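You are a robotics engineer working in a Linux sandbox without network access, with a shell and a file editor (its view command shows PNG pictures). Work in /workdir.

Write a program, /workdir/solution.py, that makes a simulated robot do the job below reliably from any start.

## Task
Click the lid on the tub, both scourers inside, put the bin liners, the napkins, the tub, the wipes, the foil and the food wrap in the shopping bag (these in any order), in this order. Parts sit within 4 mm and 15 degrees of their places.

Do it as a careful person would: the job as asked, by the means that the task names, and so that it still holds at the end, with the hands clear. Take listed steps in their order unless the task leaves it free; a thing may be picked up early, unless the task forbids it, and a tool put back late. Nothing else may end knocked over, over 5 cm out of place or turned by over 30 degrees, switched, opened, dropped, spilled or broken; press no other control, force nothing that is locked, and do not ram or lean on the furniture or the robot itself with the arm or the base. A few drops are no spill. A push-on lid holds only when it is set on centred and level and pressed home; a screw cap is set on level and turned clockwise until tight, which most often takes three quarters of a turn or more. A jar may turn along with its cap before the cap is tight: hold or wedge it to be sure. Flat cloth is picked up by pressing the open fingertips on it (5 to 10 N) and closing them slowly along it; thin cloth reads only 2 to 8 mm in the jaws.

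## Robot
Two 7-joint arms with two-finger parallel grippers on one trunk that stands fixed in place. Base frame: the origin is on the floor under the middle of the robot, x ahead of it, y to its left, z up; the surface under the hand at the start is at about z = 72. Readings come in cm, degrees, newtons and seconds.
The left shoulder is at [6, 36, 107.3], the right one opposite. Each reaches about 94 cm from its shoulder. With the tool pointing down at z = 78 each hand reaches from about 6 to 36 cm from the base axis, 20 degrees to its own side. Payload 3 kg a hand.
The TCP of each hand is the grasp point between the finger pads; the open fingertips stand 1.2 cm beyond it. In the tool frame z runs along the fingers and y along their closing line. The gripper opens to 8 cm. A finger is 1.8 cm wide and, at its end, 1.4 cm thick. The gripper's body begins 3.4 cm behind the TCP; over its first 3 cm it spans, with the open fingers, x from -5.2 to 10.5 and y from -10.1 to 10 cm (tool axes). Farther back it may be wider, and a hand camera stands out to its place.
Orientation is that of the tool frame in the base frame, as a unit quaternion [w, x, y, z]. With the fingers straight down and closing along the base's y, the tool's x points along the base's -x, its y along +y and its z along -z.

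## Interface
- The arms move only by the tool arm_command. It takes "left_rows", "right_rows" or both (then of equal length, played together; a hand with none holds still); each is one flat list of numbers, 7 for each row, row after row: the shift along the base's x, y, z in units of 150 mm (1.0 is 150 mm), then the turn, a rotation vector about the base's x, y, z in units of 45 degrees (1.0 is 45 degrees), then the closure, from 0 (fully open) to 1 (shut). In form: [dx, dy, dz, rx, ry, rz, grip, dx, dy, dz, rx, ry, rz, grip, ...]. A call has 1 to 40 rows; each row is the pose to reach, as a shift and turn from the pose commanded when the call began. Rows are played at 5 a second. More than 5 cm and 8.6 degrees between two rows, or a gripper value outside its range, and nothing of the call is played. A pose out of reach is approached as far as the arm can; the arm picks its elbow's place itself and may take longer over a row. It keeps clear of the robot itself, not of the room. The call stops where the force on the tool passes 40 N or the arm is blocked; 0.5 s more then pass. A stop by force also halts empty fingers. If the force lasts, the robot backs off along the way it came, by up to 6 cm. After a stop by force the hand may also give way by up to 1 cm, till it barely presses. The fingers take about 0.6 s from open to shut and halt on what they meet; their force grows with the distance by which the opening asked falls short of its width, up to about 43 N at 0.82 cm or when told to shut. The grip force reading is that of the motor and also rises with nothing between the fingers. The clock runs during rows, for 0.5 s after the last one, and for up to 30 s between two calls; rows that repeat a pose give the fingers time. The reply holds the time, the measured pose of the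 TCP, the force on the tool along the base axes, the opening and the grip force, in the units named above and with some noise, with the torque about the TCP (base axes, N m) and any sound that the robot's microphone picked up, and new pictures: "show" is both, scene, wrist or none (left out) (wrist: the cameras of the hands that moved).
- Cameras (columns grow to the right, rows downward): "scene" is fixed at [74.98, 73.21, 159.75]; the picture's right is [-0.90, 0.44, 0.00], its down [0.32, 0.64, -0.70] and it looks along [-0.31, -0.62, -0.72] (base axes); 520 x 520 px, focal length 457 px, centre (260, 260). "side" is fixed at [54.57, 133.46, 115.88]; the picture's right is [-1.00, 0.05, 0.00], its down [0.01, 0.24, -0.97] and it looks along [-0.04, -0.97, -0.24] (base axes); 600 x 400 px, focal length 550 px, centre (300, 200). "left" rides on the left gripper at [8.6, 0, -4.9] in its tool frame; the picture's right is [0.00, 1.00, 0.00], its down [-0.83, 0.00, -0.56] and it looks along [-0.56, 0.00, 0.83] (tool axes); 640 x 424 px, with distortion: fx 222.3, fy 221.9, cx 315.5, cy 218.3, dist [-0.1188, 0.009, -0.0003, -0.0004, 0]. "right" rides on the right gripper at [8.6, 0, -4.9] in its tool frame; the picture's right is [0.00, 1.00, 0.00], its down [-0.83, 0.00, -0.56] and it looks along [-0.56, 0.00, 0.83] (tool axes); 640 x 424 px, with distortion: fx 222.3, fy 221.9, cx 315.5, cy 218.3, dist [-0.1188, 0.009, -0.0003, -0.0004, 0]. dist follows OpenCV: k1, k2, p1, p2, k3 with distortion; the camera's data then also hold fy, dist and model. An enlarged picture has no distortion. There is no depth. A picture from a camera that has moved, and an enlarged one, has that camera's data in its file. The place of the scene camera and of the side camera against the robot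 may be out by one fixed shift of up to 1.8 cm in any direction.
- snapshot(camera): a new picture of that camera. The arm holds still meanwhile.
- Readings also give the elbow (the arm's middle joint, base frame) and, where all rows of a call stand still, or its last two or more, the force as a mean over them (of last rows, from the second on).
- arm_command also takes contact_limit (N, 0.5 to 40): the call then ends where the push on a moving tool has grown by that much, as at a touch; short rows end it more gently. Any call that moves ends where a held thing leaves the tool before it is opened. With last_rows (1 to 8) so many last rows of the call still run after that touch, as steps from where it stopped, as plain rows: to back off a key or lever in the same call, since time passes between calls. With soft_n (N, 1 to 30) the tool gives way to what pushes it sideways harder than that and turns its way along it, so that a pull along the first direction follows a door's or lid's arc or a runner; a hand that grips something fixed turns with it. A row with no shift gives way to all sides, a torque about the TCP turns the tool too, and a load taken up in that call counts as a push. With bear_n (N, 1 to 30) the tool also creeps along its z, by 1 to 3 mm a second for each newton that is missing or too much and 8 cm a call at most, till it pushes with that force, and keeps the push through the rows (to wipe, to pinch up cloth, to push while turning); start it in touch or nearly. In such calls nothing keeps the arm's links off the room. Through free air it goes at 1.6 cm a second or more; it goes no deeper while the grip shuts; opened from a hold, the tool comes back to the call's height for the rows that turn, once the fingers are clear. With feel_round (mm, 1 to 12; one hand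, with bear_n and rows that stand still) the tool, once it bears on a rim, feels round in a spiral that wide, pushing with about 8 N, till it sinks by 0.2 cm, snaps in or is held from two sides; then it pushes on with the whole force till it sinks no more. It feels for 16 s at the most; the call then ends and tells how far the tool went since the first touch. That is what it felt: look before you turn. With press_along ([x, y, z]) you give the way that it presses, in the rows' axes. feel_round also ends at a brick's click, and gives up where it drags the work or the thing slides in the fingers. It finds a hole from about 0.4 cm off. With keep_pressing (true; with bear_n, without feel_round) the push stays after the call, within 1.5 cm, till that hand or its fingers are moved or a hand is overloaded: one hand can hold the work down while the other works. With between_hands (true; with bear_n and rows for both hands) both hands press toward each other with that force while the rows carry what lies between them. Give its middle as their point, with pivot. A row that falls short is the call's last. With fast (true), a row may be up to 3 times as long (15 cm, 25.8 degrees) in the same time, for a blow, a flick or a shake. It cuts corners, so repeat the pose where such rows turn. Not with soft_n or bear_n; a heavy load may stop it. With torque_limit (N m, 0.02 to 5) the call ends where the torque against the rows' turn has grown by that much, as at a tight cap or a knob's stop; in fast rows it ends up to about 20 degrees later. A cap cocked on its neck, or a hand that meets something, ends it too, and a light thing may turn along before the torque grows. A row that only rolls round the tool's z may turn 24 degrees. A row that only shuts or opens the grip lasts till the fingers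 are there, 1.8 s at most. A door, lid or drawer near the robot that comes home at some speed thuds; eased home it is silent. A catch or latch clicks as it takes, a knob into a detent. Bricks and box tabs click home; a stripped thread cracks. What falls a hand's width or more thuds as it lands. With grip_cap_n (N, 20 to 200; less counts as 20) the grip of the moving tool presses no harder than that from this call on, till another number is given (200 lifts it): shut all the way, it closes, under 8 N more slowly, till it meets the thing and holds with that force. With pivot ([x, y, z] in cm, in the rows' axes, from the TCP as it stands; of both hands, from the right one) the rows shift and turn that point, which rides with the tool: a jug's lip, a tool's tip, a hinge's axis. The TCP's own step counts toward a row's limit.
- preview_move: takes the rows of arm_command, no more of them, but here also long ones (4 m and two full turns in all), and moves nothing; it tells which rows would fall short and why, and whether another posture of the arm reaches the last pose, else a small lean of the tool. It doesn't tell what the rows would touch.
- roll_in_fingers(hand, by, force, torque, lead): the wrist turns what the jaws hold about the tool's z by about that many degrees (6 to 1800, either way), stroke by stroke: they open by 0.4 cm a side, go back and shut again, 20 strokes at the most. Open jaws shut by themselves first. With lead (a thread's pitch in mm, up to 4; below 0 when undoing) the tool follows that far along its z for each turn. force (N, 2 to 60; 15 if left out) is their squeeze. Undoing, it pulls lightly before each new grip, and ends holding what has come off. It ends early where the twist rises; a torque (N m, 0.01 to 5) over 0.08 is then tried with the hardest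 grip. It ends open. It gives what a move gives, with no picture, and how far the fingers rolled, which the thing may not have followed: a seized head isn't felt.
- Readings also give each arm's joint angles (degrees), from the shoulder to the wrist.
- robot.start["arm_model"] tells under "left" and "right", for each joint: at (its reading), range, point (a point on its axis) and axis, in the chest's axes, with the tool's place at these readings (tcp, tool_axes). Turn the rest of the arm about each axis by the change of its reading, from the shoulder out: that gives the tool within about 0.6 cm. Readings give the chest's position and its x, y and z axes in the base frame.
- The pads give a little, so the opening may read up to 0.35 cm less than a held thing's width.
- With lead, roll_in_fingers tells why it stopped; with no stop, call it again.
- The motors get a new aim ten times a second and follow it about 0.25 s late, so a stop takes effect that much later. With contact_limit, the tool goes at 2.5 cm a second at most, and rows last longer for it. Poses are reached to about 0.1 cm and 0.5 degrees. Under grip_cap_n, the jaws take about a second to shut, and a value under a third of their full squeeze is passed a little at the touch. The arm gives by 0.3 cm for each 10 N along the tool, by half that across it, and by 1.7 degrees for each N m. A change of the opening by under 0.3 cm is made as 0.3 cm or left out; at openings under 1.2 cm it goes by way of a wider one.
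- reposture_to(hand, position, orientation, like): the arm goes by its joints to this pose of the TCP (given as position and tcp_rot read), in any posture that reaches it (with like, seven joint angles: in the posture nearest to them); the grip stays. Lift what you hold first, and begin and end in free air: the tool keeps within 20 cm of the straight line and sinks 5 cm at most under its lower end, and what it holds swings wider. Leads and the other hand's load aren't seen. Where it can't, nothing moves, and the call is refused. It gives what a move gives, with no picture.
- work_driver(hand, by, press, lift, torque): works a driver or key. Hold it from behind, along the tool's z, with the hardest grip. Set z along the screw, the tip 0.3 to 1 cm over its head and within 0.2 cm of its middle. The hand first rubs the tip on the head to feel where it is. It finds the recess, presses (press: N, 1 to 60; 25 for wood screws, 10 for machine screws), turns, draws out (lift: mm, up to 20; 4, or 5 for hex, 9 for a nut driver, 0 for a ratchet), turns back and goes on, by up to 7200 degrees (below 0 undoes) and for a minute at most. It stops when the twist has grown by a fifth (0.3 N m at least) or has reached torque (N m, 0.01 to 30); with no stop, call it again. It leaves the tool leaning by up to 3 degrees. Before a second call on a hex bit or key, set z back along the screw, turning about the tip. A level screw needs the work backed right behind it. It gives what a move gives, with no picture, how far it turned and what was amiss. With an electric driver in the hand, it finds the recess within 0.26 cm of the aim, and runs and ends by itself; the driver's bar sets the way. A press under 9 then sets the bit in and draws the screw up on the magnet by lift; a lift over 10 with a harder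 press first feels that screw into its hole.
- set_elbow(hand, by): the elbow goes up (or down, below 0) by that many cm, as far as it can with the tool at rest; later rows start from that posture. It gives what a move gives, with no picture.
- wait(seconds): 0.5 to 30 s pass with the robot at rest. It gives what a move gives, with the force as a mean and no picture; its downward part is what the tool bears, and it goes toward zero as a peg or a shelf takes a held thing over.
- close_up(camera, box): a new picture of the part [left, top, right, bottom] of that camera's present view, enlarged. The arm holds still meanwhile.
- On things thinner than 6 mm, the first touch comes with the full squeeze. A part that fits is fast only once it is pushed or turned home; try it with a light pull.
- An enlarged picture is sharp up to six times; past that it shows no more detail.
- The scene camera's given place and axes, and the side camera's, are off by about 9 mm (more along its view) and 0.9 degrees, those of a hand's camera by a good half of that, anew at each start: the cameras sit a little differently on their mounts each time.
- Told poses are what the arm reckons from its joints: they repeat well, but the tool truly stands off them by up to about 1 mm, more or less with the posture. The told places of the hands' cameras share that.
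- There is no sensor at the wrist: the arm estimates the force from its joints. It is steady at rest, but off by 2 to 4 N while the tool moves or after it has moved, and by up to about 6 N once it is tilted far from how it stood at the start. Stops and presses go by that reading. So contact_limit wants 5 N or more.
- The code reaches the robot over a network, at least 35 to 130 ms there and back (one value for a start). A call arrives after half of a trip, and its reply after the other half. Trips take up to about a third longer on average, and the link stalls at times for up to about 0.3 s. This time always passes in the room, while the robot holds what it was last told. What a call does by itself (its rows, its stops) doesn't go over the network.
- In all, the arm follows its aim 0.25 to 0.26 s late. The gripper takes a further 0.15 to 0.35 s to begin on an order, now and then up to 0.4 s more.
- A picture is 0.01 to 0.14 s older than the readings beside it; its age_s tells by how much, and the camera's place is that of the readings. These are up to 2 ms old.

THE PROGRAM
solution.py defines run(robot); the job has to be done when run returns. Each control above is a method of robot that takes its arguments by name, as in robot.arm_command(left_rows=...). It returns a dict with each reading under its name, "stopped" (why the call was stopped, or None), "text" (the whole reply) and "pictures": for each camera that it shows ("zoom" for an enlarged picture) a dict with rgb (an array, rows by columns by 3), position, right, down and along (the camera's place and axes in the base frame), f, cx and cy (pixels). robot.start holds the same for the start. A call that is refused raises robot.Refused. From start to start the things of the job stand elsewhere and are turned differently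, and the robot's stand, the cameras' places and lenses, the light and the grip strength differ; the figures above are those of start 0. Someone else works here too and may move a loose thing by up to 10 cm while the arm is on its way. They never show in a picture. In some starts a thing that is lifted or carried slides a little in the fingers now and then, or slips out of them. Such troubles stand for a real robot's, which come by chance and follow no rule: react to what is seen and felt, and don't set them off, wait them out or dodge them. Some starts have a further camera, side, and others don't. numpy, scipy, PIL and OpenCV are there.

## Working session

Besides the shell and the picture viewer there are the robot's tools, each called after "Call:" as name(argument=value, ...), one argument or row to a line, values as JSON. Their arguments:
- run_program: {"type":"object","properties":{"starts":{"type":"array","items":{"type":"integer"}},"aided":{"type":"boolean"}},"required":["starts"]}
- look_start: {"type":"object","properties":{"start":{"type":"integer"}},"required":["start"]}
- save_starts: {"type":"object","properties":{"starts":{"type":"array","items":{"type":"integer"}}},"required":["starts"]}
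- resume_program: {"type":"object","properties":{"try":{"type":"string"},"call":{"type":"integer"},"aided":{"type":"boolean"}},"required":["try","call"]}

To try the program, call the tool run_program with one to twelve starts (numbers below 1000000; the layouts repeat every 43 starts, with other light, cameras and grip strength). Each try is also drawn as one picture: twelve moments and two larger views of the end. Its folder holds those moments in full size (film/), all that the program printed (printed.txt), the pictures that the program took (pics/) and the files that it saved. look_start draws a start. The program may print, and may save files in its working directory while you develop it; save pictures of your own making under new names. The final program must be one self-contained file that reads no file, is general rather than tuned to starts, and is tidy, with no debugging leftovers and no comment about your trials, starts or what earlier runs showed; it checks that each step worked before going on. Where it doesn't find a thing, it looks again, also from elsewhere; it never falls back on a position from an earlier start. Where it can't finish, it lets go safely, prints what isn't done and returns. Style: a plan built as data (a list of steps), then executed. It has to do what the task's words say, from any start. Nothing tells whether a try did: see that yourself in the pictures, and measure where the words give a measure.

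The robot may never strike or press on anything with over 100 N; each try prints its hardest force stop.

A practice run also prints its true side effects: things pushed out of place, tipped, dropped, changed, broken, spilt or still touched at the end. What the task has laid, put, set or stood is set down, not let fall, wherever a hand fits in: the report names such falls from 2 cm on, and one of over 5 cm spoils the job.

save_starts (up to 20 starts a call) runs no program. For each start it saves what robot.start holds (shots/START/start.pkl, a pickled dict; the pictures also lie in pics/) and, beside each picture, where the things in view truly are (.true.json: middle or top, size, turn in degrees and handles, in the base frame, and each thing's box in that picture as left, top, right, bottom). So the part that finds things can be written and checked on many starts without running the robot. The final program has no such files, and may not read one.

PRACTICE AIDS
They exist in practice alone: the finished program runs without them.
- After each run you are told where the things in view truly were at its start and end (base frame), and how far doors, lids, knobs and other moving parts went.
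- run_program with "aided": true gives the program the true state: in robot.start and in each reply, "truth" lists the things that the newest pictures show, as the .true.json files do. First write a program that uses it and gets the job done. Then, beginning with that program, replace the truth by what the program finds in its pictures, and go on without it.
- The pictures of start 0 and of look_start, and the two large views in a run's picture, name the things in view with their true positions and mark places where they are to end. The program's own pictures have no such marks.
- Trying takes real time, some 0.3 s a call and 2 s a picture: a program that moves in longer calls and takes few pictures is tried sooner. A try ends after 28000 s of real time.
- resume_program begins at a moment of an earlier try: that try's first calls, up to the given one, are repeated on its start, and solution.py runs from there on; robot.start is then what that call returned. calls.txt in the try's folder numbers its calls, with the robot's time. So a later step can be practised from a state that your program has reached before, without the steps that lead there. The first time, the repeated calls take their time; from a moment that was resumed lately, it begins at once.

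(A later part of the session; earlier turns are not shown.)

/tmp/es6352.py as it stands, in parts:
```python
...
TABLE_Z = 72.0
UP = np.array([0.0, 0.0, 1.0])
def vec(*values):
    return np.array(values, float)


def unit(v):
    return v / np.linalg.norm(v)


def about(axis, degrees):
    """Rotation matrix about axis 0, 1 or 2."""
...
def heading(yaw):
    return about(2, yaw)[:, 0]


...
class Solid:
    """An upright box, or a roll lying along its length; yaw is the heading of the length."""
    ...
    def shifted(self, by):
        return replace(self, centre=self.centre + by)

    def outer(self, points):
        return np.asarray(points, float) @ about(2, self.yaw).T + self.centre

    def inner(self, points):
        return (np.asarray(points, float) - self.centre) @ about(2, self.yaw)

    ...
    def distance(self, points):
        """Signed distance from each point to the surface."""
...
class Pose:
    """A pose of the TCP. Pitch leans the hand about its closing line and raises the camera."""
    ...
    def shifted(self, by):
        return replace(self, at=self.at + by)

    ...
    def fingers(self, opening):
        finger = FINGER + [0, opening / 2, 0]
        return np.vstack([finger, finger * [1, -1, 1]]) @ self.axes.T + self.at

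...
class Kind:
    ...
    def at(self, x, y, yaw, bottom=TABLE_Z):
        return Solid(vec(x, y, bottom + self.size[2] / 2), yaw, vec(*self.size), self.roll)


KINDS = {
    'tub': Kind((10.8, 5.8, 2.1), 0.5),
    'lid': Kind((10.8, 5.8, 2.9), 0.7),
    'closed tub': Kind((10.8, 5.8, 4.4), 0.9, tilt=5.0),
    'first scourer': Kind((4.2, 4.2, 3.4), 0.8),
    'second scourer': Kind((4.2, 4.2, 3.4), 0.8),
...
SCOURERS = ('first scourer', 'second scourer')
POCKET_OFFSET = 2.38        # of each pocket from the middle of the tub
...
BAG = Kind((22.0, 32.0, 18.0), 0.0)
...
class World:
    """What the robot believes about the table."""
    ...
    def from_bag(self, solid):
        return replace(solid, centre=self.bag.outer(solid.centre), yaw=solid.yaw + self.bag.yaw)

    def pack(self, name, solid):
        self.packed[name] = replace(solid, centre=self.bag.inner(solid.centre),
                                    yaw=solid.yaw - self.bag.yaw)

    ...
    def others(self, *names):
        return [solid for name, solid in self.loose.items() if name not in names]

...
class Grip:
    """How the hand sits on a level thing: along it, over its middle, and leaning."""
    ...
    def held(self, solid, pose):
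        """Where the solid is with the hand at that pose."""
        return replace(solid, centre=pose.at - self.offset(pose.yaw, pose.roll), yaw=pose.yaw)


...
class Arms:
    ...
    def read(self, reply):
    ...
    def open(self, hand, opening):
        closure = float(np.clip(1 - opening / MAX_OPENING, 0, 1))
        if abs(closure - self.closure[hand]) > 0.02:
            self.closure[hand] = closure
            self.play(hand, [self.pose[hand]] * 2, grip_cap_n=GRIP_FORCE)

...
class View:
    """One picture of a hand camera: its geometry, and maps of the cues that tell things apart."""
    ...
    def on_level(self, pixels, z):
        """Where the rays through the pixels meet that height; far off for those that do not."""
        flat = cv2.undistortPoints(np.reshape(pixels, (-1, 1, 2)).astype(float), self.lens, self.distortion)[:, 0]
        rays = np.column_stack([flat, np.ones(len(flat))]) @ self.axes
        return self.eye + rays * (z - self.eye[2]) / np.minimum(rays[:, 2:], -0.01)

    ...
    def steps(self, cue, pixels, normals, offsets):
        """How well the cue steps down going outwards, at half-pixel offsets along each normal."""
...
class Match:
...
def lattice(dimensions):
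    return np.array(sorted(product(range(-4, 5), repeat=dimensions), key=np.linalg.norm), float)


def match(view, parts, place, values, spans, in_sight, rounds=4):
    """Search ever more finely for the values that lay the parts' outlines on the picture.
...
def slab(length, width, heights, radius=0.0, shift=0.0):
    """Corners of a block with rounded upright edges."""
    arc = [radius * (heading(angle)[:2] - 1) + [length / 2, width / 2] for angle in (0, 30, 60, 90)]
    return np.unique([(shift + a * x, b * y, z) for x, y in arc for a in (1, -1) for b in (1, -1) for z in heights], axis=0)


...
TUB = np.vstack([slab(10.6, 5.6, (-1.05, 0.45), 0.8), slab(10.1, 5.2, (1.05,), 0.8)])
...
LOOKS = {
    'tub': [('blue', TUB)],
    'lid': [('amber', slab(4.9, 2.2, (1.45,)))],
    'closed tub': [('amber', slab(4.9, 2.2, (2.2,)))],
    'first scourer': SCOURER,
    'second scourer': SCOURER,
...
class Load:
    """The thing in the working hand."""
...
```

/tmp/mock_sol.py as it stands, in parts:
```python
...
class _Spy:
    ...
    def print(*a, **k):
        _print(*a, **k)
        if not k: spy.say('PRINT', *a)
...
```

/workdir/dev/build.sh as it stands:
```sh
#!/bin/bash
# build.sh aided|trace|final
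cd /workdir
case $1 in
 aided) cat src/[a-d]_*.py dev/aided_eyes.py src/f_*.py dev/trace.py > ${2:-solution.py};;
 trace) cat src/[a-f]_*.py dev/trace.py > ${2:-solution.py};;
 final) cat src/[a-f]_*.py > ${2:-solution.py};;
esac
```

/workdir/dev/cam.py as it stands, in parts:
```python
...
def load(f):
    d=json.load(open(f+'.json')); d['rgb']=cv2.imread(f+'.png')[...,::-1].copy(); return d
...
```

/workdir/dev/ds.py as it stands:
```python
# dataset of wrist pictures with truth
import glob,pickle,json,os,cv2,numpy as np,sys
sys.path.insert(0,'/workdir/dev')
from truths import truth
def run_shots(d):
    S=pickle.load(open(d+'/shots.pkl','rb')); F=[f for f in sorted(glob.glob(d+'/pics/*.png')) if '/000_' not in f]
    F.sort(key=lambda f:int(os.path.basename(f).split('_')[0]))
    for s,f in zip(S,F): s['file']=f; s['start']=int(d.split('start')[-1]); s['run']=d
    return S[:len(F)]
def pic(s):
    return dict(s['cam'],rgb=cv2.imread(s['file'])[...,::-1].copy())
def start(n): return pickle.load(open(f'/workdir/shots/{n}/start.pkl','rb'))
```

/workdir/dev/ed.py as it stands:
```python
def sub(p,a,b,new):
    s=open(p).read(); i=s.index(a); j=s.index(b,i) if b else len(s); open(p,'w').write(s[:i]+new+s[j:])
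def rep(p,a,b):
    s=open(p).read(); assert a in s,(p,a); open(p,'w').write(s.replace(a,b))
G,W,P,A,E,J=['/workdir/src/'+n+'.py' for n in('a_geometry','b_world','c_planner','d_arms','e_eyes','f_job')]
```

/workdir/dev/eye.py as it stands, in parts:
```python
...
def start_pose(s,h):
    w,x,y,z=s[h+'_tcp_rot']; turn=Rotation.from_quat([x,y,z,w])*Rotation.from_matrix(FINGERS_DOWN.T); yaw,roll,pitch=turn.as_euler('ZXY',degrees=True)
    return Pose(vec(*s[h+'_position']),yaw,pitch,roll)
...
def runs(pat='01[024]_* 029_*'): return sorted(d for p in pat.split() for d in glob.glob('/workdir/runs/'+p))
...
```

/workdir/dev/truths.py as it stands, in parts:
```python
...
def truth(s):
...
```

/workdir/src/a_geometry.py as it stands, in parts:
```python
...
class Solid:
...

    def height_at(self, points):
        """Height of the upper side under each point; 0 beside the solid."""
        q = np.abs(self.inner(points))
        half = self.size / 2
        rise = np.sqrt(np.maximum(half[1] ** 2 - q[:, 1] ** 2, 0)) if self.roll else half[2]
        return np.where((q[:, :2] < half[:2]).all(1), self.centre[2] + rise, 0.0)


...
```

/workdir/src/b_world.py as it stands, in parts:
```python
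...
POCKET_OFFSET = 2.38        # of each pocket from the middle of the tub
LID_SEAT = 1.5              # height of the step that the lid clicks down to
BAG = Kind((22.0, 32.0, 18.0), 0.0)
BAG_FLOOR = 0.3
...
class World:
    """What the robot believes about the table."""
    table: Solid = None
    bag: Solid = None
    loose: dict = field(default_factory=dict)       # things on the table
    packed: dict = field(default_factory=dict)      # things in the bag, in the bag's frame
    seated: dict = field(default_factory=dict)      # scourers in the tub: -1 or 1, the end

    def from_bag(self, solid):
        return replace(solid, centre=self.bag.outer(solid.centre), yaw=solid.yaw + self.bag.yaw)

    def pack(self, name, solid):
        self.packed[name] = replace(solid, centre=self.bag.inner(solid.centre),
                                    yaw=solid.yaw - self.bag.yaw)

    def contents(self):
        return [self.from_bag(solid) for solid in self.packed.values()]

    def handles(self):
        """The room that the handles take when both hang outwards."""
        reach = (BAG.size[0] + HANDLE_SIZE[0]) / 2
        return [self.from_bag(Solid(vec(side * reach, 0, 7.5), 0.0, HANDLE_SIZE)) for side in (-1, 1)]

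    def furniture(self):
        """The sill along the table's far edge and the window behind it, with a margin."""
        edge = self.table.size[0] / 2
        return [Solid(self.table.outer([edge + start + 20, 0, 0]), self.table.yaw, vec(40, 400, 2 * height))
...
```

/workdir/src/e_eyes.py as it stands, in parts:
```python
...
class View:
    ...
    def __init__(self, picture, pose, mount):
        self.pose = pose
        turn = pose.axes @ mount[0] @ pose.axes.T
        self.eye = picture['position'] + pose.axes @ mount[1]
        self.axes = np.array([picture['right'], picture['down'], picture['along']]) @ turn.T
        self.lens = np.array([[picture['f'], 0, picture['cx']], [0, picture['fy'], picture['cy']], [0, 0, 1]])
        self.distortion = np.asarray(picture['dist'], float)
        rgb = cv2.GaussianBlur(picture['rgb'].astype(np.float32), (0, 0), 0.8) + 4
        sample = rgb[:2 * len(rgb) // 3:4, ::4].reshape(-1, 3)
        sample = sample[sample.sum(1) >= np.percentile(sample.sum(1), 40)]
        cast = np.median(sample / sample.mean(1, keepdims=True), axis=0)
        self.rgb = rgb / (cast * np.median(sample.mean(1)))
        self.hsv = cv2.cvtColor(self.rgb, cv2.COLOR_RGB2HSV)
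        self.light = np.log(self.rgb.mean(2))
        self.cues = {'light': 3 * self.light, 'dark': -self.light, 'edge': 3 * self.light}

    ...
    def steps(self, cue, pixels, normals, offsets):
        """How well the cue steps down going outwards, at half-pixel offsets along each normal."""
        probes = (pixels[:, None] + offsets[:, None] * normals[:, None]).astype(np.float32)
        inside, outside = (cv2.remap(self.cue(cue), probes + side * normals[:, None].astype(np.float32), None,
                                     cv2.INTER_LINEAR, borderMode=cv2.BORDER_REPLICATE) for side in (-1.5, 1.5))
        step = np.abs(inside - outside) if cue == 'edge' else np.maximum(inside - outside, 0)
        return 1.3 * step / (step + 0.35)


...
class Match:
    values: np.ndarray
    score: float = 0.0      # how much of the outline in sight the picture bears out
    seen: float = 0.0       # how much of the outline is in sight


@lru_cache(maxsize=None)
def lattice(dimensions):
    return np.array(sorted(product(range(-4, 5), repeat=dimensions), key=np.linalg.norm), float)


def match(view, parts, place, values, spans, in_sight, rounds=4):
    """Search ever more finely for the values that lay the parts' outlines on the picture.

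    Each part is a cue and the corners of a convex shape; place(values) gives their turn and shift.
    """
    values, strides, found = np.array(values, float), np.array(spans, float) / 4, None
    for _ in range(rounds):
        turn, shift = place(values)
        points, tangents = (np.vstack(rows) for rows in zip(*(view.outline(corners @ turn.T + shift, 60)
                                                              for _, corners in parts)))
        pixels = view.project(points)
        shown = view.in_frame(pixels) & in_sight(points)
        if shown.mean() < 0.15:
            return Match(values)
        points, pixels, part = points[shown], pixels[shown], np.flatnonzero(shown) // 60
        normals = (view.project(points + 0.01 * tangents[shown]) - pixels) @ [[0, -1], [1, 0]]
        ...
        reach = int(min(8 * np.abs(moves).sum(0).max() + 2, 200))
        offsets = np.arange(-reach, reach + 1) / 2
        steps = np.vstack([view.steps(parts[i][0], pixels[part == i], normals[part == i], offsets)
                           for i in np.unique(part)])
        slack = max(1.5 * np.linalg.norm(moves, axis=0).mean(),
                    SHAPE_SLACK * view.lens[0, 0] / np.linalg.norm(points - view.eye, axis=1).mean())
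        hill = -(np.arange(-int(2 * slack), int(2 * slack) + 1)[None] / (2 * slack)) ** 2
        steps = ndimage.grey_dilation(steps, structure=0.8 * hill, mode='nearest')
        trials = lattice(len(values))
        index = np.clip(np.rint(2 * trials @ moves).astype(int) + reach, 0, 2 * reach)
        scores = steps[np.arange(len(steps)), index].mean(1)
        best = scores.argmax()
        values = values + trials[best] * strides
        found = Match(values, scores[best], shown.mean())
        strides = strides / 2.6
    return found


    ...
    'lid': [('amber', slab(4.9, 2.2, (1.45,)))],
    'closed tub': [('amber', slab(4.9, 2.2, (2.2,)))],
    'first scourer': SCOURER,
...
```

```bash
cd /workdir; export OMP_NUM_THREADS=1; python3 - <<'E'
exec(open('/workdir/dev/ed.py').read())
rep(G,'''    def height_at(self, points):''','''    def hides(self, eye, points, margin=0.0):
        """Whether the box round the solid lies between the eye and each point."""
        start = self.inner(eye)
        faces = np.multiply.outer((-1, 1), self.size / 2 + margin) - start
        crossings = faces[:, None] / (self.inner(points) - start + 1e-9)
        return crossings.min(0).max(1).clip(0) < crossings.max(0).min(1).clip(max=1)

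    def height_at(self, points):''')
rep(E,'''    seen: float = 0.0       # how much of the outline is in sight
''','''    seen: float = 0.0       # how much of the outline is in sight
    weakest: float = 0.0    # the score of the part that fits worst

    @property
    def merit(self):
        return (self.score + self.weakest) / 2 * min(1.0, 0.6 + 0.6 * self.seen)
''')
rep(E,"""    values, strides, found = np.array(values, float), np.array(spans, float) / 4, None
""","""    values, strides, found = np.array(values, float), np.array(spans, float) / 4, None
    start, trials = values, lattice(len(values))
""")
sub(E,"        trials = lattice(len(values))\n        index","        strides = strides / 2.6","""        index = np.clip(np.rint(2 * trials @ moves).astype(int) + reach, 0, 2 * reach)
        support = steps[np.arange(len(steps)), index]
        tried = values + trials * strides
        best = (support.mean(1) - 0.01 * (((tried - start) / spans) ** 2).sum(1)).argmax()
        values, support = tried[best], support[best]
        scores = [support[part == i].mean() for i in np.unique(part) if (part == i).sum() >= 12]
        found = Match(values, support.mean(), shown.mean(), min(scores, default=0.0))
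""")
rep(E,"    'closed tub': [('amber', slab(4.9, 2.2, (2.2,)))],","    'closed tub': [('amber', slab(4.9, 2.2, (2.2,))), ('blue', TUB - 1.15 * UP)],")
rep(W,"""    seated: dict = field(default_factory=dict)      # scourers in the tub: -1 or 1, the end
""","""    seated: dict = field(default_factory=dict)      # scourers in the tub: -1 or 1, the end
    covered: bool = False                           # whether the lid lies on the tub

    def unbagged(self):
        \"\"\"The names of the things that should be lying about or be in a hand.\"\"\"
        merged = ('tub', 'lid') if self.covered else ('closed tub',)
        return [name for name in KINDS if name not in (*merged, *self.seated, *self.packed)]

    def pocket(self, end):
        \"\"\"Where a scourer sits in that end of the tub.\"\"\"
        tub = self.loose['tub']
        return KINDS[SCOURERS[0]].at(*tub.outer([end * POCKET_OFFSET, 0, 0])[:2], tub.yaw, tub.bottom + POCKET_FLOOR)
""")
rep(W,"LID_SEAT = 1.5              # height of the step that the lid clicks down to\n","POCKET_FLOOR = 0.4\n")
rep(W,"BAG = Kind(","TABLE = Kind((55.0, 120.0, 0.0), 0.0)\nBAG = Kind(")
open(E,'a').write('''BAG_LOOK = [('edge', slab(21.3, 31.3, (9.0,))), ('light', slab(21.0, 31.0, (-8.9,)))]
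TABLE_LOOK = [('light', slab(*TABLE.size[:2], (0.0,)))]
PADS = [('dark', np.array(list(product((0.87,), side * vec(4.0, 4.9), (-0.5, 0.94))))) for side in (1, -1)]
CAMERA_AXIS = unit(vec(-0.56, 0.0, 0.83))
GOOD_MATCH = 0.6
POOR_MATCH = 0.4


def best_of(matches):
    return max(matches, key=lambda found: found.merit, default=Match(None))


class Sight:
    """What one picture shows of the world."""

    def __init__(self, view, world, opening, load):
        self.view, self.world = view, world
        self.hand = [Solid(vec(0, 0, -7.0), 0.0, vec(4.4, 20.4, 7.2))]
        self.hand += [Solid(vec(0, side * (opening / 2 + out), z), 0.0, vec(2.2, width, height))
                      for side in (1, -1) for out, width, z, height in ((0.7, 1.8, 0.1, 2.6), (1.8, 2.0, -2.3, 2.6))]
        self.held = [replace(load.grip.held(load.solid, view.pose), size=load.solid.size + 0.8)] if load else []

    def past_hand(self, points):
        pose = self.view.pose
        eye, points = ((part - pose.at) @ pose.axes for part in (self.view.eye, points))
        return ~np.any([box.hides(eye, points) for box in self.hand], axis=0)

    def past_bag(self, points):
        bag, eye = self.world.bag, self.view.eye
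        if bag is None:
            return True
        at_rim = points + (eye - points) * ((bag.top - points[:, 2]) / (eye[2] - points[:, 2]))[:, None]
        through_top = (np.abs(bag.inner(at_rim)[:, :2]) < bag.size[:2] / 2 - 0.7).all(1) & (eye[2] > bag.top)
        return np.where(bag.distance(points) < 0.2, through_top, ~bag.hides(eye, points, 0.3))

    def past_things(self, *ignored):
        """A test of which points nothing hides, but for the things named."""
        world = self.world
        solids = self.held + world.others(*ignored)
        solids += [world.from_bag(solid) for name, solid in world.packed.items() if name not in ignored]
        if 'tub' in world.loose:
            solids += [world.pocket(end) for name, end in world.seated.items() if name not in ignored]

        def in_sight(points):
            shown = self.past_hand(points) & ('bag' in ignored or self.past_bag(points))
            for solid in solids:
                shown &= ~solid.hides(self.view.eye, points, -0.2)
            return shown
        return in_sight

    def fit(self, parts, solid, span, in_sight, rounds=4, turn=10.0, pivot=0.0):
        """Shift and turn a level solid, about a point along it, till its outlines match."""
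        def place(values):
            return about(2, values[2]), vec(*values[:2], solid.centre[2]) - pivot * heading(values[2])

        found = match(self.view, parts, place, [*solid.outer([pivot, 0, 0])[:2], solid.yaw], (span, span, turn),
                      in_sight, rounds)
        found.solid = replace(solid, centre=place(found.values)[1], yaw=found.values[2])
        return found

    def best_fit(self, parts, guesses, span, in_sight, turn=10.0, pivot=0.0):
        rough = sorted((self.fit(parts, guess, span, in_sight, 1, turn, pivot) for guess in guesses),
                       key=lambda found: -found.merit)
        return best_of(self.fit(parts, found.solid, span / 2, in_sight, 4, turn, pivot) for found in rough[:4])

    def table(self):
        guesses = [TABLE.at(x, y, 0.0) for x in range(40, 91, 10) for y in range(-40, 41, 10)]
        return self.best_fit(TABLE_LOOK, guesses, 6.0, self.past_hand, turn=4.0)

    def bag(self, near=None):
        def in_sight(points):
            """The far sides of the floor show through the opening."""
            floor = points[points[:, 2] < TABLE_Z + 1]
            middle = floor.mean(0)
            inwards = 0.25 * BAG.size[2] * (self.view.eye - floor) / (self.view.eye[2] - TABLE_Z) * 4 + floor - middle
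            shown = past_things(points)
            shown[points[:, 2] < TABLE_Z + 1] &= (np.abs(inwards[:, :2]) < vec(*BAG.size[:2]) / 2 - 0.5).all(1)
            return shown

        past_things = self.past_things('bag')
        if near:
            return self.fit(BAG_LOOK, near, 1.5, in_sight, turn=3.0)
        table = self.world.table
        xs, ys = (np.arange(-half, half + 3, 5.0) for half in (table.size[:2] - BAG.size[:2]) / 2)
        guesses = [BAG.at(*table.outer([x, y, 0])[:2], table.yaw) for x, y in product(xs, ys)]
        return self.best_fit(BAG_LOOK, guesses, 3.5, in_sight)

    def track(self, name, solid, span=1.5):
        """Match the thing near where it should be."""
        in_sight = self.past_things(name, *['tub'] * (name in SCOURERS))
        flips = (0, 180) if LOOKS[name][0][1][:, 0].mean() > 1 else (0,)
        return best_of(self.fit(LOOKS[name], replace(solid, yaw=solid.yaw + flip), span, in_sight) for flip in flips)

    def search(self, name, bottom=TABLE_Z, is_possible=lambda solid: True):
        """Match the thing wherever its colour shows."""
        cue, corners = LOOKS[name][0]
        pivot, kind = corners[:, 0].mean(), KINDS[name]
        mask = cv2.morphologyEx((self.view.cue(cue) > 0.5).astype(np.uint8), cv2.MORPH_OPEN, np.ones((3, 3)))
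        rows, columns = np.nonzero(mask[::2, ::2])
        if len(rows) < 4:
            return Match(None)
        spots = self.view.on_level(2 * np.column_stack([columns, rows]), bottom + kind.size[2] / 2 + corners[:, 2].mean())
        in_sight = self.past_things(name, *['tub'] * (name in SCOURERS))
        spots = spots[(self.world.table.distance(spots * [1, 1, 0] + TABLE_Z * UP) < 0.5) & in_sight(spots)]
        cells, cell, counts = np.unique(spots[:, :2] // 3.0, axis=0, return_inverse=True, return_counts=True)
        yaws = (0,) if name in SCOURERS else range(0, 360 if pivot > 1 else 180, 20)
        guesses = []
        for index in np.argsort(-counts)[:24 if name in SCOURERS else 12]:
            middle = spots[cell.ravel() == index].mean(0)
            guesses += [kind.at(*(middle - pivot * heading(yaw))[:2], yaw, bottom) for yaw in yaws]
        found = self.best_fit(LOOKS[name], filter(is_possible, guesses), 2.4, in_sight, 12.0, pivot)
        return found if found.solid and is_possible(found.solid) else Match(None)

    def grip(self, load):
        """Match the held thing as it sits in the fingers."""
        pose, grip = self.view.pose, load.grip
        frame = about(2, pose.yaw) @ about(0, pose.roll)

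        def placing(flip):
            def place(values):
                turn = frame @ about(1, pose.pitch - values[2])
                return turn @ about(2, flip), pose.at - turn @ vec(values[0], 0, values[1])
            return place

        return best_of(match(self.view, LOOKS[load.name], placing(flip), (grip.along, grip.rise + 0.3, grip.pitch),
                             (1.2, 1.2, 8.0), self.past_hand) for flip in (0, 180))
''')
rep(E,"    weakest: float = 0.0    # the score of the part that fits worst\n","    weakest: float = 0.0    # the score of the part that fits worst\n    solid: Solid = None\n")
E
cat > /tmp/s12.py <<'E'
exec(open('/workdir/dev/eye.py').read())
MT=pickle.load(open('/tmp/mounts.pkl','rb'))
for n in range(int(sys.argv[1]),30,2):
    s=start(n); T=truth(n); b=[t for t in T if t['name']=='shopping bag'][0]; c=vec(b['centre'][0]-.7,b['centre'][1],81); o=f'{n:2}'
    for h in('left','right'):
        w=World(); S=Sight(View(s['pictures'][h],start_pose(s,h),MT[n,h]),w,8,None); t0=time.time()
        m=S.table(); o+=f' | T{(m.solid.centre-c)[:2]-[10.8,0]} {m.solid.yaw:.1f} m{m.merit:.2f} s{m.seen:.1f}'
        w.table=TABLE.at(c[0]+10.8,c[1],0); m=S.bag(); o+=f' B{(m.solid.centre-c)[:2]} {m.solid.yaw:.1f} m{m.merit:.2f} s{m.seen:.1f} {time.time()-t0:.1f}s'
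    print(o)
E
python3 /tmp/s12.py 0 > /tmp/o1 & python3 /tmp/s12.py 1; wait; cat /tmp/o1
```

```text
 1 | T[-0.38 -0.25] -0.1 m0.84 s0.6 B[ 16.84 -39.76] -0.7 m0.76 s0.2 0.4s | T[0.17 0.08] -0.1 m0.96 s0.7 B[-7.77 47.32] 2.5 m0.65 s0.2 0.5s
 3 | T[ 0.25 -0.21] 0.1 m0.89 s0.6 B[ 15.06 -40.07] -0.4 m0.78 s0.2 0.4s | T[-0.53  0.12] -0.1 m0.93 s0.6 B[-1.02 -0.33] -0.8 m0.60 s0.6 0.5s
 5 | T[-0.26 -0.32] -0.2 m0.81 s0.6 B[ 18.05 -43.64] 0.2 m0.78 s0.2 0.4s | T[ 0.05 -0.31] -0.4 m0.95 s1.0 B[-0.76 -0.72] 1.1 m0.56 s0.9 0.5s
 7 | T[0.4  0.38] 0.5 m0.86 s0.7 B[ 17.04 -41.04] 0.2 m0.74 s0.3 0.4s | T[-0.39  0.21] 0.2 m0.94 s0.7 B[ 5.29 44.47] -12.0 m0.67 s0.2 0.5s
 9 | T[ 0.11 -0.62] -0.4 m0.99 s1.0 B[ 11.18 -46.98] -0.2 m0.71 s0.5 0.4s | T[-0.27  0.38] 0.1 m0.99 s1.0 B[-1.06  0.16] -1.0 m0.58 s1.0 0.4s
11 | T[ 0.41 -0.29] -0.1 m0.80 s0.5 B[ 27.65 -38.46] 0.5 m0.68 s0.2 0.4s | T[-0.45  0.19] 0.0 m0.94 s0.8 B[-4.29 -0.6 ] 0.2 m0.59 s0.8 0.4s
13 | T[-0.07 -0.5 ] 0.6 m0.86 s0.6 B[ 16.5  -43.48] 0.2 m0.74 s0.3 0.5s | T[ 0.41 -0.35] -0.6 m0.95 s0.7 B[ 0.32 43.72] -4.5 m0.67 s0.2 0.5s
15 | T[-0.12 -0.29] -0.2 m0.92 s0.9 B[ 10.02 -39.23] 0.4 m0.74 s0.3 0.4s | T[-0.05 -0.84] 0.4 m0.89 s1.0 B[-0.81 -0.33] 0.1 m0.58 s1.0 0.5s
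17 | T[-0.22 -0.24] -0.6 m0.91 s0.9 B[  8.34 -39.26] 0.3 m0.67 s0.3 0.4s | T[ 0.25 -0.3 ] 0.0 m0.97 s0.9 B[ -7.86 -44.43] 0.5 m0.64 s0.7 0.4s
19 | T[-0.17 -0.44] -0.3 m0.96 s1.0 B[ 23.72 -43.99] -1.2 m0.65 s0.6 0.4s | T[ 0.4  -0.31] -0.1 m0.96 s0.9 B[ -4.74 -44.32] 0.0 m0.55 s0.8 0.4s
21 | T[-0.21 -0.63] 0.2 m0.94 s0.8 B[ 27.04 -46.69] 2.2 m0.68 s0.6 0.4s | T[-0.22  0.25] 0.5 m0.88 s0.6 B[-1.11 -0.66] -0.9 m0.62 s0.5 0.4s
23 | T[0.34 0.18] 0.4 m0.95 s0.9 B[ 26.15 -44.6 ] 2.8 m0.67 s0.6 0.4s | T[ 0.44 -0.28] -0.2 m0.98 s1.0 B[-5.91 -0.77] -0.5 m0.56 s0.8 0.5s
25 | T[-0.25 -0.54] -0.1 m0.94 s0.7 B[ 14.36 -43.72] -0.2 m0.73 s0.3 0.5s | T[ 0.34 -0.39] -0.3 m0.88 s0.6 B[-0.24 -0.78] 0.0 m0.69 s0.5 0.5s
27 | T[-0.23  0.43] 0.4 m0.89 s0.9 B[ 11.22 -39.81] 0.9 m0.72 s0.3 0.4s | T[0.39 0.56] 0.4 m0.97 s1.0 B[-0.46 -0.63] 0.6 m0.61 s0.9 0.5s
29 | T[-0.2   0.06] 0.0 m0.95 s1.0 B[ 23.96 -44.06] 1.9 m0.71 s0.6 0.4s | T[-0.45 -0.02] -0.6 m0.88 s0.7 B[-1.28 -0.45] 0.0 m0.59 s0.6 0.5s
 0 | T[0.13 0.34] 0.3 m0.94 s1.0 B[  9.27 -44.23] 0.0 m0.69 s0.5 0.4s | T[ 0.17 -0.63] -0.2 m0.97 s1.0 B[-0.69  0.86] -1.1 m0.50 s1.0 0.5s
 2 | T[-0.1  -0.24] -0.1 m0.94 s1.0 B[ 22.2  -44.95] 2.1 m0.68 s0.5 0.4s | T[ 0.72 -0.12] -0.4 m0.98 s1.0 B[ -5.61 -44.5 ] -0.3 m0.61 s0.7 0.4s
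 4 | T[0.08 0.38] 0.0 m0.95 s0.9 B[ 21.5  -43.84] -0.9 m0.67 s0.5 0.4s | T[ 0.14 -0.52] -0.3 m0.90 s1.0 B[-7.46 43.95] -1.8 m0.54 s0.6 0.4s
 6 | T[-0.16 -0.53] -0.4 m1.00 s0.9 B[ 11.46 -42.41] 0.5 m0.72 s0.3 0.4s | T[ 0.23 -0.53] -0.3 m0.91 s0.6 B[ 8.13 44.75] -2.4 m0.62 s0.3 0.5s
 8 | T[ 0.69 -0.4 ] 0.1 m0.95 s0.9 B[ 16.36 -44.88] 0.4 m0.64 s0.4 0.4s | T[ 0.05 -0.31] 0.0 m0.97 s1.0 B[ -2.17 -44.56] -0.5 m0.54 s0.8 0.4s
10 | T[ 0.24 -0.37] -0.4 m1.00 s1.0 B[ 24.61 -43.88] -0.7 m0.65 s0.6 0.4s | T[0.37 0.  ] 0.1 m0.98 s0.8 B[-1.52 43.98] -4.1 m0.65 s0.2 0.4s
12 | T[0.26 0.84] 0.4 m0.93 s1.0 B[ 22.83 -45.77] -0.6 m0.69 s0.5 0.4s | T[ 0.19 -0.06] 0.0 m0.95 s1.0 B[ -6.1  -44.32] -0.5 m0.56 s0.7 0.4s
14 | T[0.21 0.06] 0.2 m0.97 s1.0 B[ 10.07 -42.6 ] 0.3 m0.71 s0.4 0.4s | T[0.32 0.75] 0.4 m0.99 s1.0 B[ 0.71 46.07] -1.3 m0.65 s0.4 0.5s
16 | T[-0.13 -0.75] -0.4 m0.98 s0.9 B[ 12.23 -44.16] 0.1 m0.72 s0.3 0.5s | T[ 0.46 -0.25] -0.3 m0.98 s1.0 B[0.41 0.64] -7.1 m0.49 s0.9 0.4s
18 | T[ 0.05 -0.58] -0.4 m1.00 s1.0 B[ 12.77 -45.54] 0.4 m0.75 s0.5 0.4s | T[-0.09  0.3 ] 0.5 m0.88 s0.6 B[ 5.06 46.75] -5.1 m0.65 s0.2 0.5s
20 | T[ 0.06 -0.15] 0.1 m0.96 s0.8 B[ 14.15 -43.24] 0.1 m0.74 s0.3 0.4s | T[-0.93  0.51] 0.6 m0.92 s0.6 B[-1.47 -0.31] 0.1 m0.55 s0.6 0.5s
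22 | T[-0.25 -0.11] 0.1 m0.82 s0.5 B[ 15.5  -36.38] 0.1 m0.75 s0.1 0.4s | T[-0.4   0.13] 0.1 m0.93 s0.7 B[ 27.25 -43.95] 0.5 m0.62 s0.7 0.4s
24 | T[ 0.04 -0.14] 0.2 m0.83 s0.6 B[ 14.18 -36.67] 0.6 m0.74 s0.2 0.4s | T[ 1.13 -0.81] -0.6 m0.95 s0.9 B[-0.06 -1.14] -0.2 m0.55 s0.9 0.5s
26 | T[ 0.23 -1.27] -0.4 m0.99 s1.0 B[ 11.73 -46.64] 1.1 m0.74 s0.5 0.4s | T[ 1.58 -0.85] -0.1 m0.90 s0.9 B[ 0.6  -1.87] 0.4 m0.59 s0.7 0.4s
28 | T[ 0.15 -0.16] 0.3 m0.99 s0.9 B[ 10.55 -41.89] 0.9 m0.73 s0.3 0.5s | T[0.69 0.39] -0.1 m1.01 s1.0 B[0.12 0.59] -0.6 m0.54 s1.0 0.5s
```

```bash
cd /workdir; export OMP_NUM_THREADS=1; python3 - <<'E'
exec(open('/workdir/dev/ed.py').read())
rep(E,"""        self.cues = {'light': 3 * self.light, 'dark': -self.light, 'edge': 3 * self.light}""","""        self.cues = {'dark': -self.light, **dict.fromkeys(('light', 'edge', 'crease'), 3 * self.light)}""")
sub(E,"        probes = (pixels","        return 1.3 * step","""        def beside(by):
            probes = pixels[:, None] + (offsets + by)[:, None] * normals[:, None]
            return cv2.remap(self.cue(cue), probes.astype(np.float32), None, cv2.INTER_LINEAR,
                             borderMode=cv2.BORDER_REPLICATE)

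        step = beside(-1.5) - beside(1.5)
        if cue == 'crease':
            step = np.minimum(beside(-3.5), beside(3.5) + 0.1) - beside(0.0)
        step = np.abs(step) if cue == 'edge' else np.maximum(step, 0)
""")
rep(E,"('light', slab(21.0, 31.0, (-8.9,)))","('crease', slab(21.4, 31.4, (-8.9,)))")
sub(E,"    def bag(self, near=None):","    def track(",'''    def bag(self, near=None):
        """Match the bag's rim and floor, which both show from above its opening."""
        def is_under_camera(bag):
            return (np.abs(bag.inner(self.view.eye)[:2]) < bag.size[:2] / 2 + 4).all()

        in_sight = self.past_things('bag')
        if near:
            return self.fit(BAG_LOOK, near, 1.5, in_sight, turn=3.0) if is_under_camera(near) else Match(None)
        guesses = [BAG.at(*self.view.eye[:2] + (x, y), self.world.table.yaw + turn)
                   for x, y, turn in product(range(-12, 13, 4), range(-16, 17, 4), (0, 14, -14))]
        return self.best_fit(BAG_LOOK, guesses, 2.6, in_sight, turn=8.0)

''')
E
cat > /tmp/s13.py <<'E'
exec(open('/workdir/dev/eye.py').read())
MT=pickle.load(open('/tmp/mounts.pkl','rb')); A=[];B=[]
def world_of(s):
    w=World(); w.bag=Solid(**s['bag']); w.table=TABLE.at(w.bag.centre[0]+10.8,w.bag.centre[1],0)
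    w.loose={n:Solid(**x) for n,x in s['loose'].items()}; w.seated=dict(s['seated'])
    for n,x in s['packed'].items(): w.pack(n,Solid(**x))
    w.covered='closed tub' in(*w.loose,*w.packed,s['load'] and s['load'][0]); return w
def load_of(s): return s['load'] and Load(s['load'][0],KINDS[s['load'][0]].at(0,0,0),Grip(**s['load'][1]),s['width'])
if __name__=='__main__':
  for d in runs():
    for s in run_shots(d):
        if not s['bag']: continue
        w=world_of(s); e=s['cam']['position']
        if e[2]<98 or (abs(w.bag.inner(e)[:2])>[15,20]).any(): continue
        S=Sight(View(pic(s),Pose(**s['pose']),MT[s['start'],s['hand']]),w,s['width'],load_of(s)); b=w.bag
        m=S.bag(b)
        if m.solid: A.append([*(m.solid.centre-b.centre)[:2],m.solid.yaw,m.merit,m.seen,e[2],len(w.packed),bool(s['load'])])
        if e[2]>110:
            w.bag=None; m=S.bag(); m2=S.bag(b.shifted(vec(4,-3,0))); print(d[14:],(e-b.centre).round(),(m.solid.centre-b.centre)[:2],round(m.solid.yaw,1),round(m.merit,2),round(m.seen,2),'wrong',round(m2.merit,2))
  A=np.array(A)
  for nm,k in(('high',A[:,5]>110),('low',(A[:,5]<110)&(A[:,7]==0)),('load',(A[:,5]<110)&(A[:,7]==1))): print(nm,k.sum()); print(np.percentile(A[k,:5],[2,10,50,90,98],axis=0))
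E
python3 /tmp/s13.py
```

```text
010_start0 [-7.  0. 36.] [0.01 0.07] 1.7 0.48 1.0 wrong 0.14
010_start0 [ 0.  7. 36.] [0.68 0.09] 0.9 0.45 0.88 wrong 0.14
010_start0 [ 0.  7. 36.] [0.63 0.15] 0.7 0.45 0.88 wrong 0.14
010_start1 [ 0.  7. 36.] [ 0.67 -0.1 ] 0.8 0.44 0.88 wrong 0.14
010_start1 [-0.  7. 36.] [-0.52 -0.06] 0.2 0.49 0.88 wrong 0.14
010_start1 [-0.  7. 36.] [-0.54 -0.04] 0.0 0.49 0.88 wrong 0.13
010_start10 [-7. -0. 36.] [ 0.16 -0.11] 0.8 0.54 1.0 wrong 0.12
010_start10 [-7.  0. 36.] [ 0.39 -0.21] 0.0 0.62 1.0 wrong 0.13
010_start14 [ 3.  6. 36.] [-0.05  0.19] 0.8 0.47 0.91 wrong 0.15
010_start14 [ 0.  7. 36.] [-0.51  0.11] 0.0 0.51 0.88 wrong 0.14
010_start14 [-0.  7. 36.] [-0.49  0.12] 0.0 0.51 0.88 wrong 0.14
010_start17 [-7.  0. 36.] [ 0.21 -0.05] 0.8 0.53 1.0 wrong 0.13
010_start17 [-7.  0. 36.] [ 0.35 -0.16] 0.8 0.53 1.0 wrong 0.13
010_start27 [-7. -0. 36.] [0.43 0.21] 0.8 0.51 1.0 wrong 0.11
010_start27 [-7. -0. 36.] [0.   0.59] -2.0 0.54 1.0 wrong 0.13
010_start3 [-6.  3. 36.] [ 0.25 -0.18] 0.0 0.55 0.96 wrong 0.13
010_start3 [ 0.  7. 36.] [-0.59 -0.28] 0.0 0.5 0.9 wrong 0.14
010_start3 [ 0.  7. 36.] [-0.5  -0.37] 0.0 0.52 0.9 wrong 0.15
010_start8 [-7.  0. 36.] [ 0.53 -0.15] 1.2 0.51 1.0 wrong 0.11
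010_start8 [ 0.  7. 36.] [ 0.43 -0.35] 0.5 0.46 0.89 wrong 0.14
014_start1 [ 0.  7. 36.] [ 0.66 -0.12] 0.6 0.44 0.88 wrong 0.13
014_start1 [ 0.  7. 36.] [-0.6   0.02] 0.0 0.49 0.88 wrong 0.14
014_start14 [ 3.  6. 36.] [0.1  0.16] 0.8 0.49 0.91 wrong 0.14
014_start14 [ 0.  7. 36.] [-0.49  0.03] 0.0 0.49 0.88 wrong 0.15
014_start17 [-7.  0. 36.] [ 0.24 -0.04] 0.8 0.51 1.0 wrong 0.12
014_start17 [-7.  0. 36.] [-0.23  0.67] -3.2 0.5 1.0 wrong 0.1
014_start2 [-6. -3. 36.] [-0.08 -0.1 ] 0.8 0.51 0.95 wrong 0.12
014_start2 [ 0.  7. 36.] [0.72 0.13] 0.5 0.43 0.88 wrong 0.17
014_start4 [-0.  7. 36.] [ 0.76 -0.19] 0.5 0.43 0.88 wrong 0.14
014_start4 [ 0.  7. 36.] [ 0.84 -0.2 ] 0.8 0.45 0.88 wrong 0.13
014_start8 [-7. -0. 36.] [ 0.3  -0.21] 1.2 0.52 1.0 wrong 0.12
014_start8 [ 0.  7. 36.] [ 0.44 -0.3 ] 0.5 0.45 0.89 wrong 0.13
014_start9 [ 0.  7. 36.] [-0.41 -0.13] 1.1 0.4 0.88 wrong 0.14
014_start9 [-0.  7. 36.] [-0.79 -0.04] 0.0 0.52 0.88 wrong 0.14
029_start1 [-0.  7. 36.] [0.66 0.01] 1.4 0.42 0.88 wrong 0.14
029_start1 [ 0.  7. 36.] [-0.51  0.02] 0.0 0.51 0.88 wrong 0.13
029_start11 [ 7. -0. 36.] [-0.63  0.07] -0.2 0.57 1.0 wrong 0.16
029_start11 [-0.  7. 36.] [-0.71 -0.38] 0.0 0.52 0.88 wrong 0.16
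029_start12 [-7.  0. 36.] [0.15 0.25] 2.0 0.53 1.0 wrong 0.08
029_start12 [-0. -7. 36.] [-0.45  0.25] 0.0 0.51 0.88 wrong 0.18
029_start2 [-6. -3. 36.] [-0.07 -0.08] 0.5 0.5 0.95 wrong 0.13
029_start2 [-0.  7. 36.] [0.72 0.1 ] 0.8 0.41 0.88 wrong 0.16
029_start5 [-3.  6. 36.] [-0.7  -0.24] 0.0 0.54 0.92 wrong 0.14
029_start5 [ 0.  7. 36.] [ 0.56 -0.26] 0.0 0.45 0.89 wrong 0.14
029_start8 [ 7. -0. 36.] [-0.62  0.35] 1.0 0.46 1.0 wrong 0.14
029_start8 [-0.  7. 36.] [ 0.42 -0.3 ] 0.8 0.45 0.89 wrong 0.14
high 46
[[-0.72 -0.42 -1.58  0.4   0.88]
 [-0.6  -0.3  -0.19  0.44  0.88]
 [ 0.17 -0.09  0.42  0.5   0.89]
 [ 0.68  0.21  1.2   0.54  1.  ]
 [ 0.8   0.49  1.43  0.58  1.  ]]
low 122
[[-1.02 -0.78 -3.83  0.24  0.29]
 [-0.84 -0.55 -1.42  0.36  0.65]
 [-0.16  0.25  0.11  0.45  0.79]
 [ 0.59  0.84  1.08  0.51  0.85]
 [ 1.01  1.16  1.63  0.53  0.87]]
load 95
[[-1.14 -1.25 -3.96  0.24  0.25]
 [-0.93 -0.69 -1.71  0.29  0.28]
 [-0.26  0.14  0.17  0.42  0.48]
 [ 0.65  0.78  1.62  0.49  0.63]
 [ 1.31  1.17  4.35  0.53  0.68]]
```

```bash
cd /workdir; export OMP_NUM_THREADS=1; cat > /tmp/s14.py <<'E'
exec(open('/tmp/s13.py').read().split("if __name__")[0])
L=[]
for d in runs():
    for s in run_shots(d):
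        if not s['bag']: continue
        w=world_of(s); e=s['cam']['position']
        if e[2]<98 or (abs(w.bag.inner(e)[:2])>[15,20]).any() or s['load']: continue
        L.append((s,w,e[2]>110))
L=[x for x in L if x[2]][::2]+[x for x in L if not x[2]][::6]
L=[(Sight(View(pic(s),Pose(**s['pose']),MT[s['start'],s['hand']]),w,s['width'],None),w.bag,hi) for s,w,hi in L]
def ev(parts,span=.3):
    return [S.fit(parts,b,span,S.past_things('bag'),2 if span<1 else 4,2.) for S,b,hi in L]
for cue in('crease','light'):
  for l,wd in((20.2,30.2),(20.6,30.6),(21,31),(21.4,31.4),(21.8,31.8)):
    P=[(cue,slab(l,wd,(-8.9,)))]; R=ev(P,1.5); E=np.array([[*(m.solid.centre-b.centre)[:2],m.solid.yaw] for m,(S,b,hi) in zip(R,L)])
    print(cue,l,np.mean([m.score for m in R]).round(2),np.median(E,0),np.percentile(abs(E),90,axis=0))
for l,wd in((20.2,31),(20.6,31),(21,31),(21,31.5),(21,30.5),(21.4,31.4)):
    P=[('edge',slab(l,wd,(9,)))]; R=ev(P,1.5); E=np.array([[*(m.solid.centre-b.centre)[:2],m.solid.yaw] for m,(S,b,hi) in zip(R,L)])
    print('rim',l,wd,np.mean([m.score for m in R]).round(2),np.median(E,0),np.percentile(abs(E),90,axis=0))
E
python3 /tmp/s14.py
```

```text
crease 20.2 0.59 [0.03 0.05 0.  ] [0.35 1.03 0.77]
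crease 20.6 0.71 [ 0.    0.07 -0.06] [0.31 0.93 0.6 ]
crease 21 0.64 [ 0.01  0.1  -0.06] [0.43 0.73 0.95]
crease 21.4 0.48 [-0.27  0.19 -0.02] [0.63 0.77 0.79]
crease 21.8 0.48 [-0.57  0.33  0.02] [0.86 0.75 0.66]
light 20.2 0.8 [-0.01  0.03 -0.01] [0.33 0.64 0.89]
light 20.6 0.65 [-0.04  0.12 -0.04] [0.73 0.61 1.16]
light 21 0.59 [-0.6   0.19  0.05] [0.97 0.78 0.95]
light 21.4 0.59 [-0.85  0.35  0.05] [1.13 0.81 0.89]
light 21.8 0.55 [-0.96  0.02 -0.11] [1.27 1.13 0.93]
rim 20.2 31 0.64 [0.49 0.06 0.97] [1.71 1.33 1.84]
rim 20.6 31 0.66 [0.76 0.05 0.73] [1.81 1.07 1.65]
rim 21 31 0.66 [0.47 0.05 0.63] [1.69 1.24 1.83]
rim 21 31.5 0.66 [0.58 0.11 0.65] [1.76 1.29 2.02]
rim 21 30.5 0.64 [ 0.47 -0.11  0.39] [1.74 1.14 1.57]
rim 21.4 31.4 0.67 [0.42 0.08 0.84] [1.57 1.58 1.77]
```

```bash
cd /workdir; export OMP_NUM_THREADS=1; cat > /tmp/s15.py <<'E'
exec(open('/tmp/s14.py').read().split("for cue in")[0])
hi=np.array([x[2] for x in L])
for cue,dims in(('crease',((20.6,30.6),(20.6,31),(20.6,31.4))),('light',((19.9,30),(20.1,30.4),(20.1,30.8),(20.1,31.2)))):
  for l,wd in dims:
    P=[(cue,slab(l,wd,(-8.9,)))]; R=ev(P,1.5); E=np.array([[*(m.solid.centre-b.centre)[:2],m.solid.yaw] for m,(S,b,h) in zip(R,L)])
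    print(cue,l,wd,np.mean([m.score for m in R]).round(2),np.percentile(abs(E[hi]),90,axis=0),np.percentile(abs(E[~hi]),90,axis=0))
M.BAG_LOOK[:]=[('light',slab(20.1,30.6,(-8.9,))),('crease',slab(20.6,31.1,(-8.9,)))]
for S,b,h in L:
    if h:
        S.world.bag=None; m=S.bag(); print((m.solid.centre-b.centre)[:2],round(m.solid.yaw,1),round(m.merit,2),round(S.bag(b.shifted(vec(4,-3,0))).merit,2),round(S.bag(b.shifted(vec(0,-4,0))).merit,2),end=' | ')
E
python3 /tmp/s15.py
```

```text
crease 20.6 30.6 0.71 [0.25 0.33 0.41] [0.33 1.37 0.63]
crease 20.6 31 0.69 [0.28 0.28 0.54] [0.56 0.74 2.16]
crease 20.6 31.4 0.65 [0.28 0.45 0.54] [0.29 1.14 0.77]
light 19.9 30 0.82 [0.27 0.3  0.61] [0.63 0.89 1.71]
light 20.1 30.4 0.79 [0.31 0.26 0.58] [0.72 0.7  0.96]
light 20.1 30.8 0.72 [0.31 0.59 0.5 ] [0.79 0.61 1.82]
light 20.1 31.2 0.71 [0.31 0.74 0.6 ] [0.81 0.84 1.56]
[-0.11  0.17] 0.3 0.7 0.06 0.47 | [0.17 0.14] 0.9 0.74 0.05 0.43 | [ 0.03 -0.03] 0.0 0.81 0.05 0.5 | [ 0.08 -0.18] -0.1 0.73 0.09 0.48 | [0.14 0.19] 0.0 0.74 0.05 0.42 | [0.08 0.13] 0.0 0.83 0.03 0.5 | [ 0.1  -0.24] 0.2 0.81 0.04 0.55 | [-0.07  0.63] -2.4 0.79 0.03 0.5 | [-0.01 -0.27] 0.0 0.84 0.05 0.54 | [ 0.34 -0.28] 0.5 0.68 0.07 0.44 | [-0.03 -0.12] 0.1 0.75 0.04 0.44 | [0.13 0.12] 0.0 0.76 0.05 0.41 | [ 0.02 -0.14] 0.0 0.7 0.1 0.47 | [-0.16 -0.11] 0.1 0.75 0.06 0.51 | [ 0.15 -0.19] 0.5 0.71 0.05 0.4 | [ 0.3  -0.19] 0.2 0.73 0.06 0.45 | [-0.23 -0.11] 0.1 0.75 0.04 0.43 | [-0.01 -0.12] 0.1 0.73 0.06 0.43 | [-0.28  0.11] -0.6 0.73 0.07 0.44 | [0.08 0.25] 0.8 0.73 0.08 0.48 | [-0.13 -0.09] -0.1 0.74 0.09 0.49 | [-0.12 -0.32] -0.2 0.77 0.06 0.51 | [-0.27  0.42] 0.2 0.69 0.06 0.41 | 
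```

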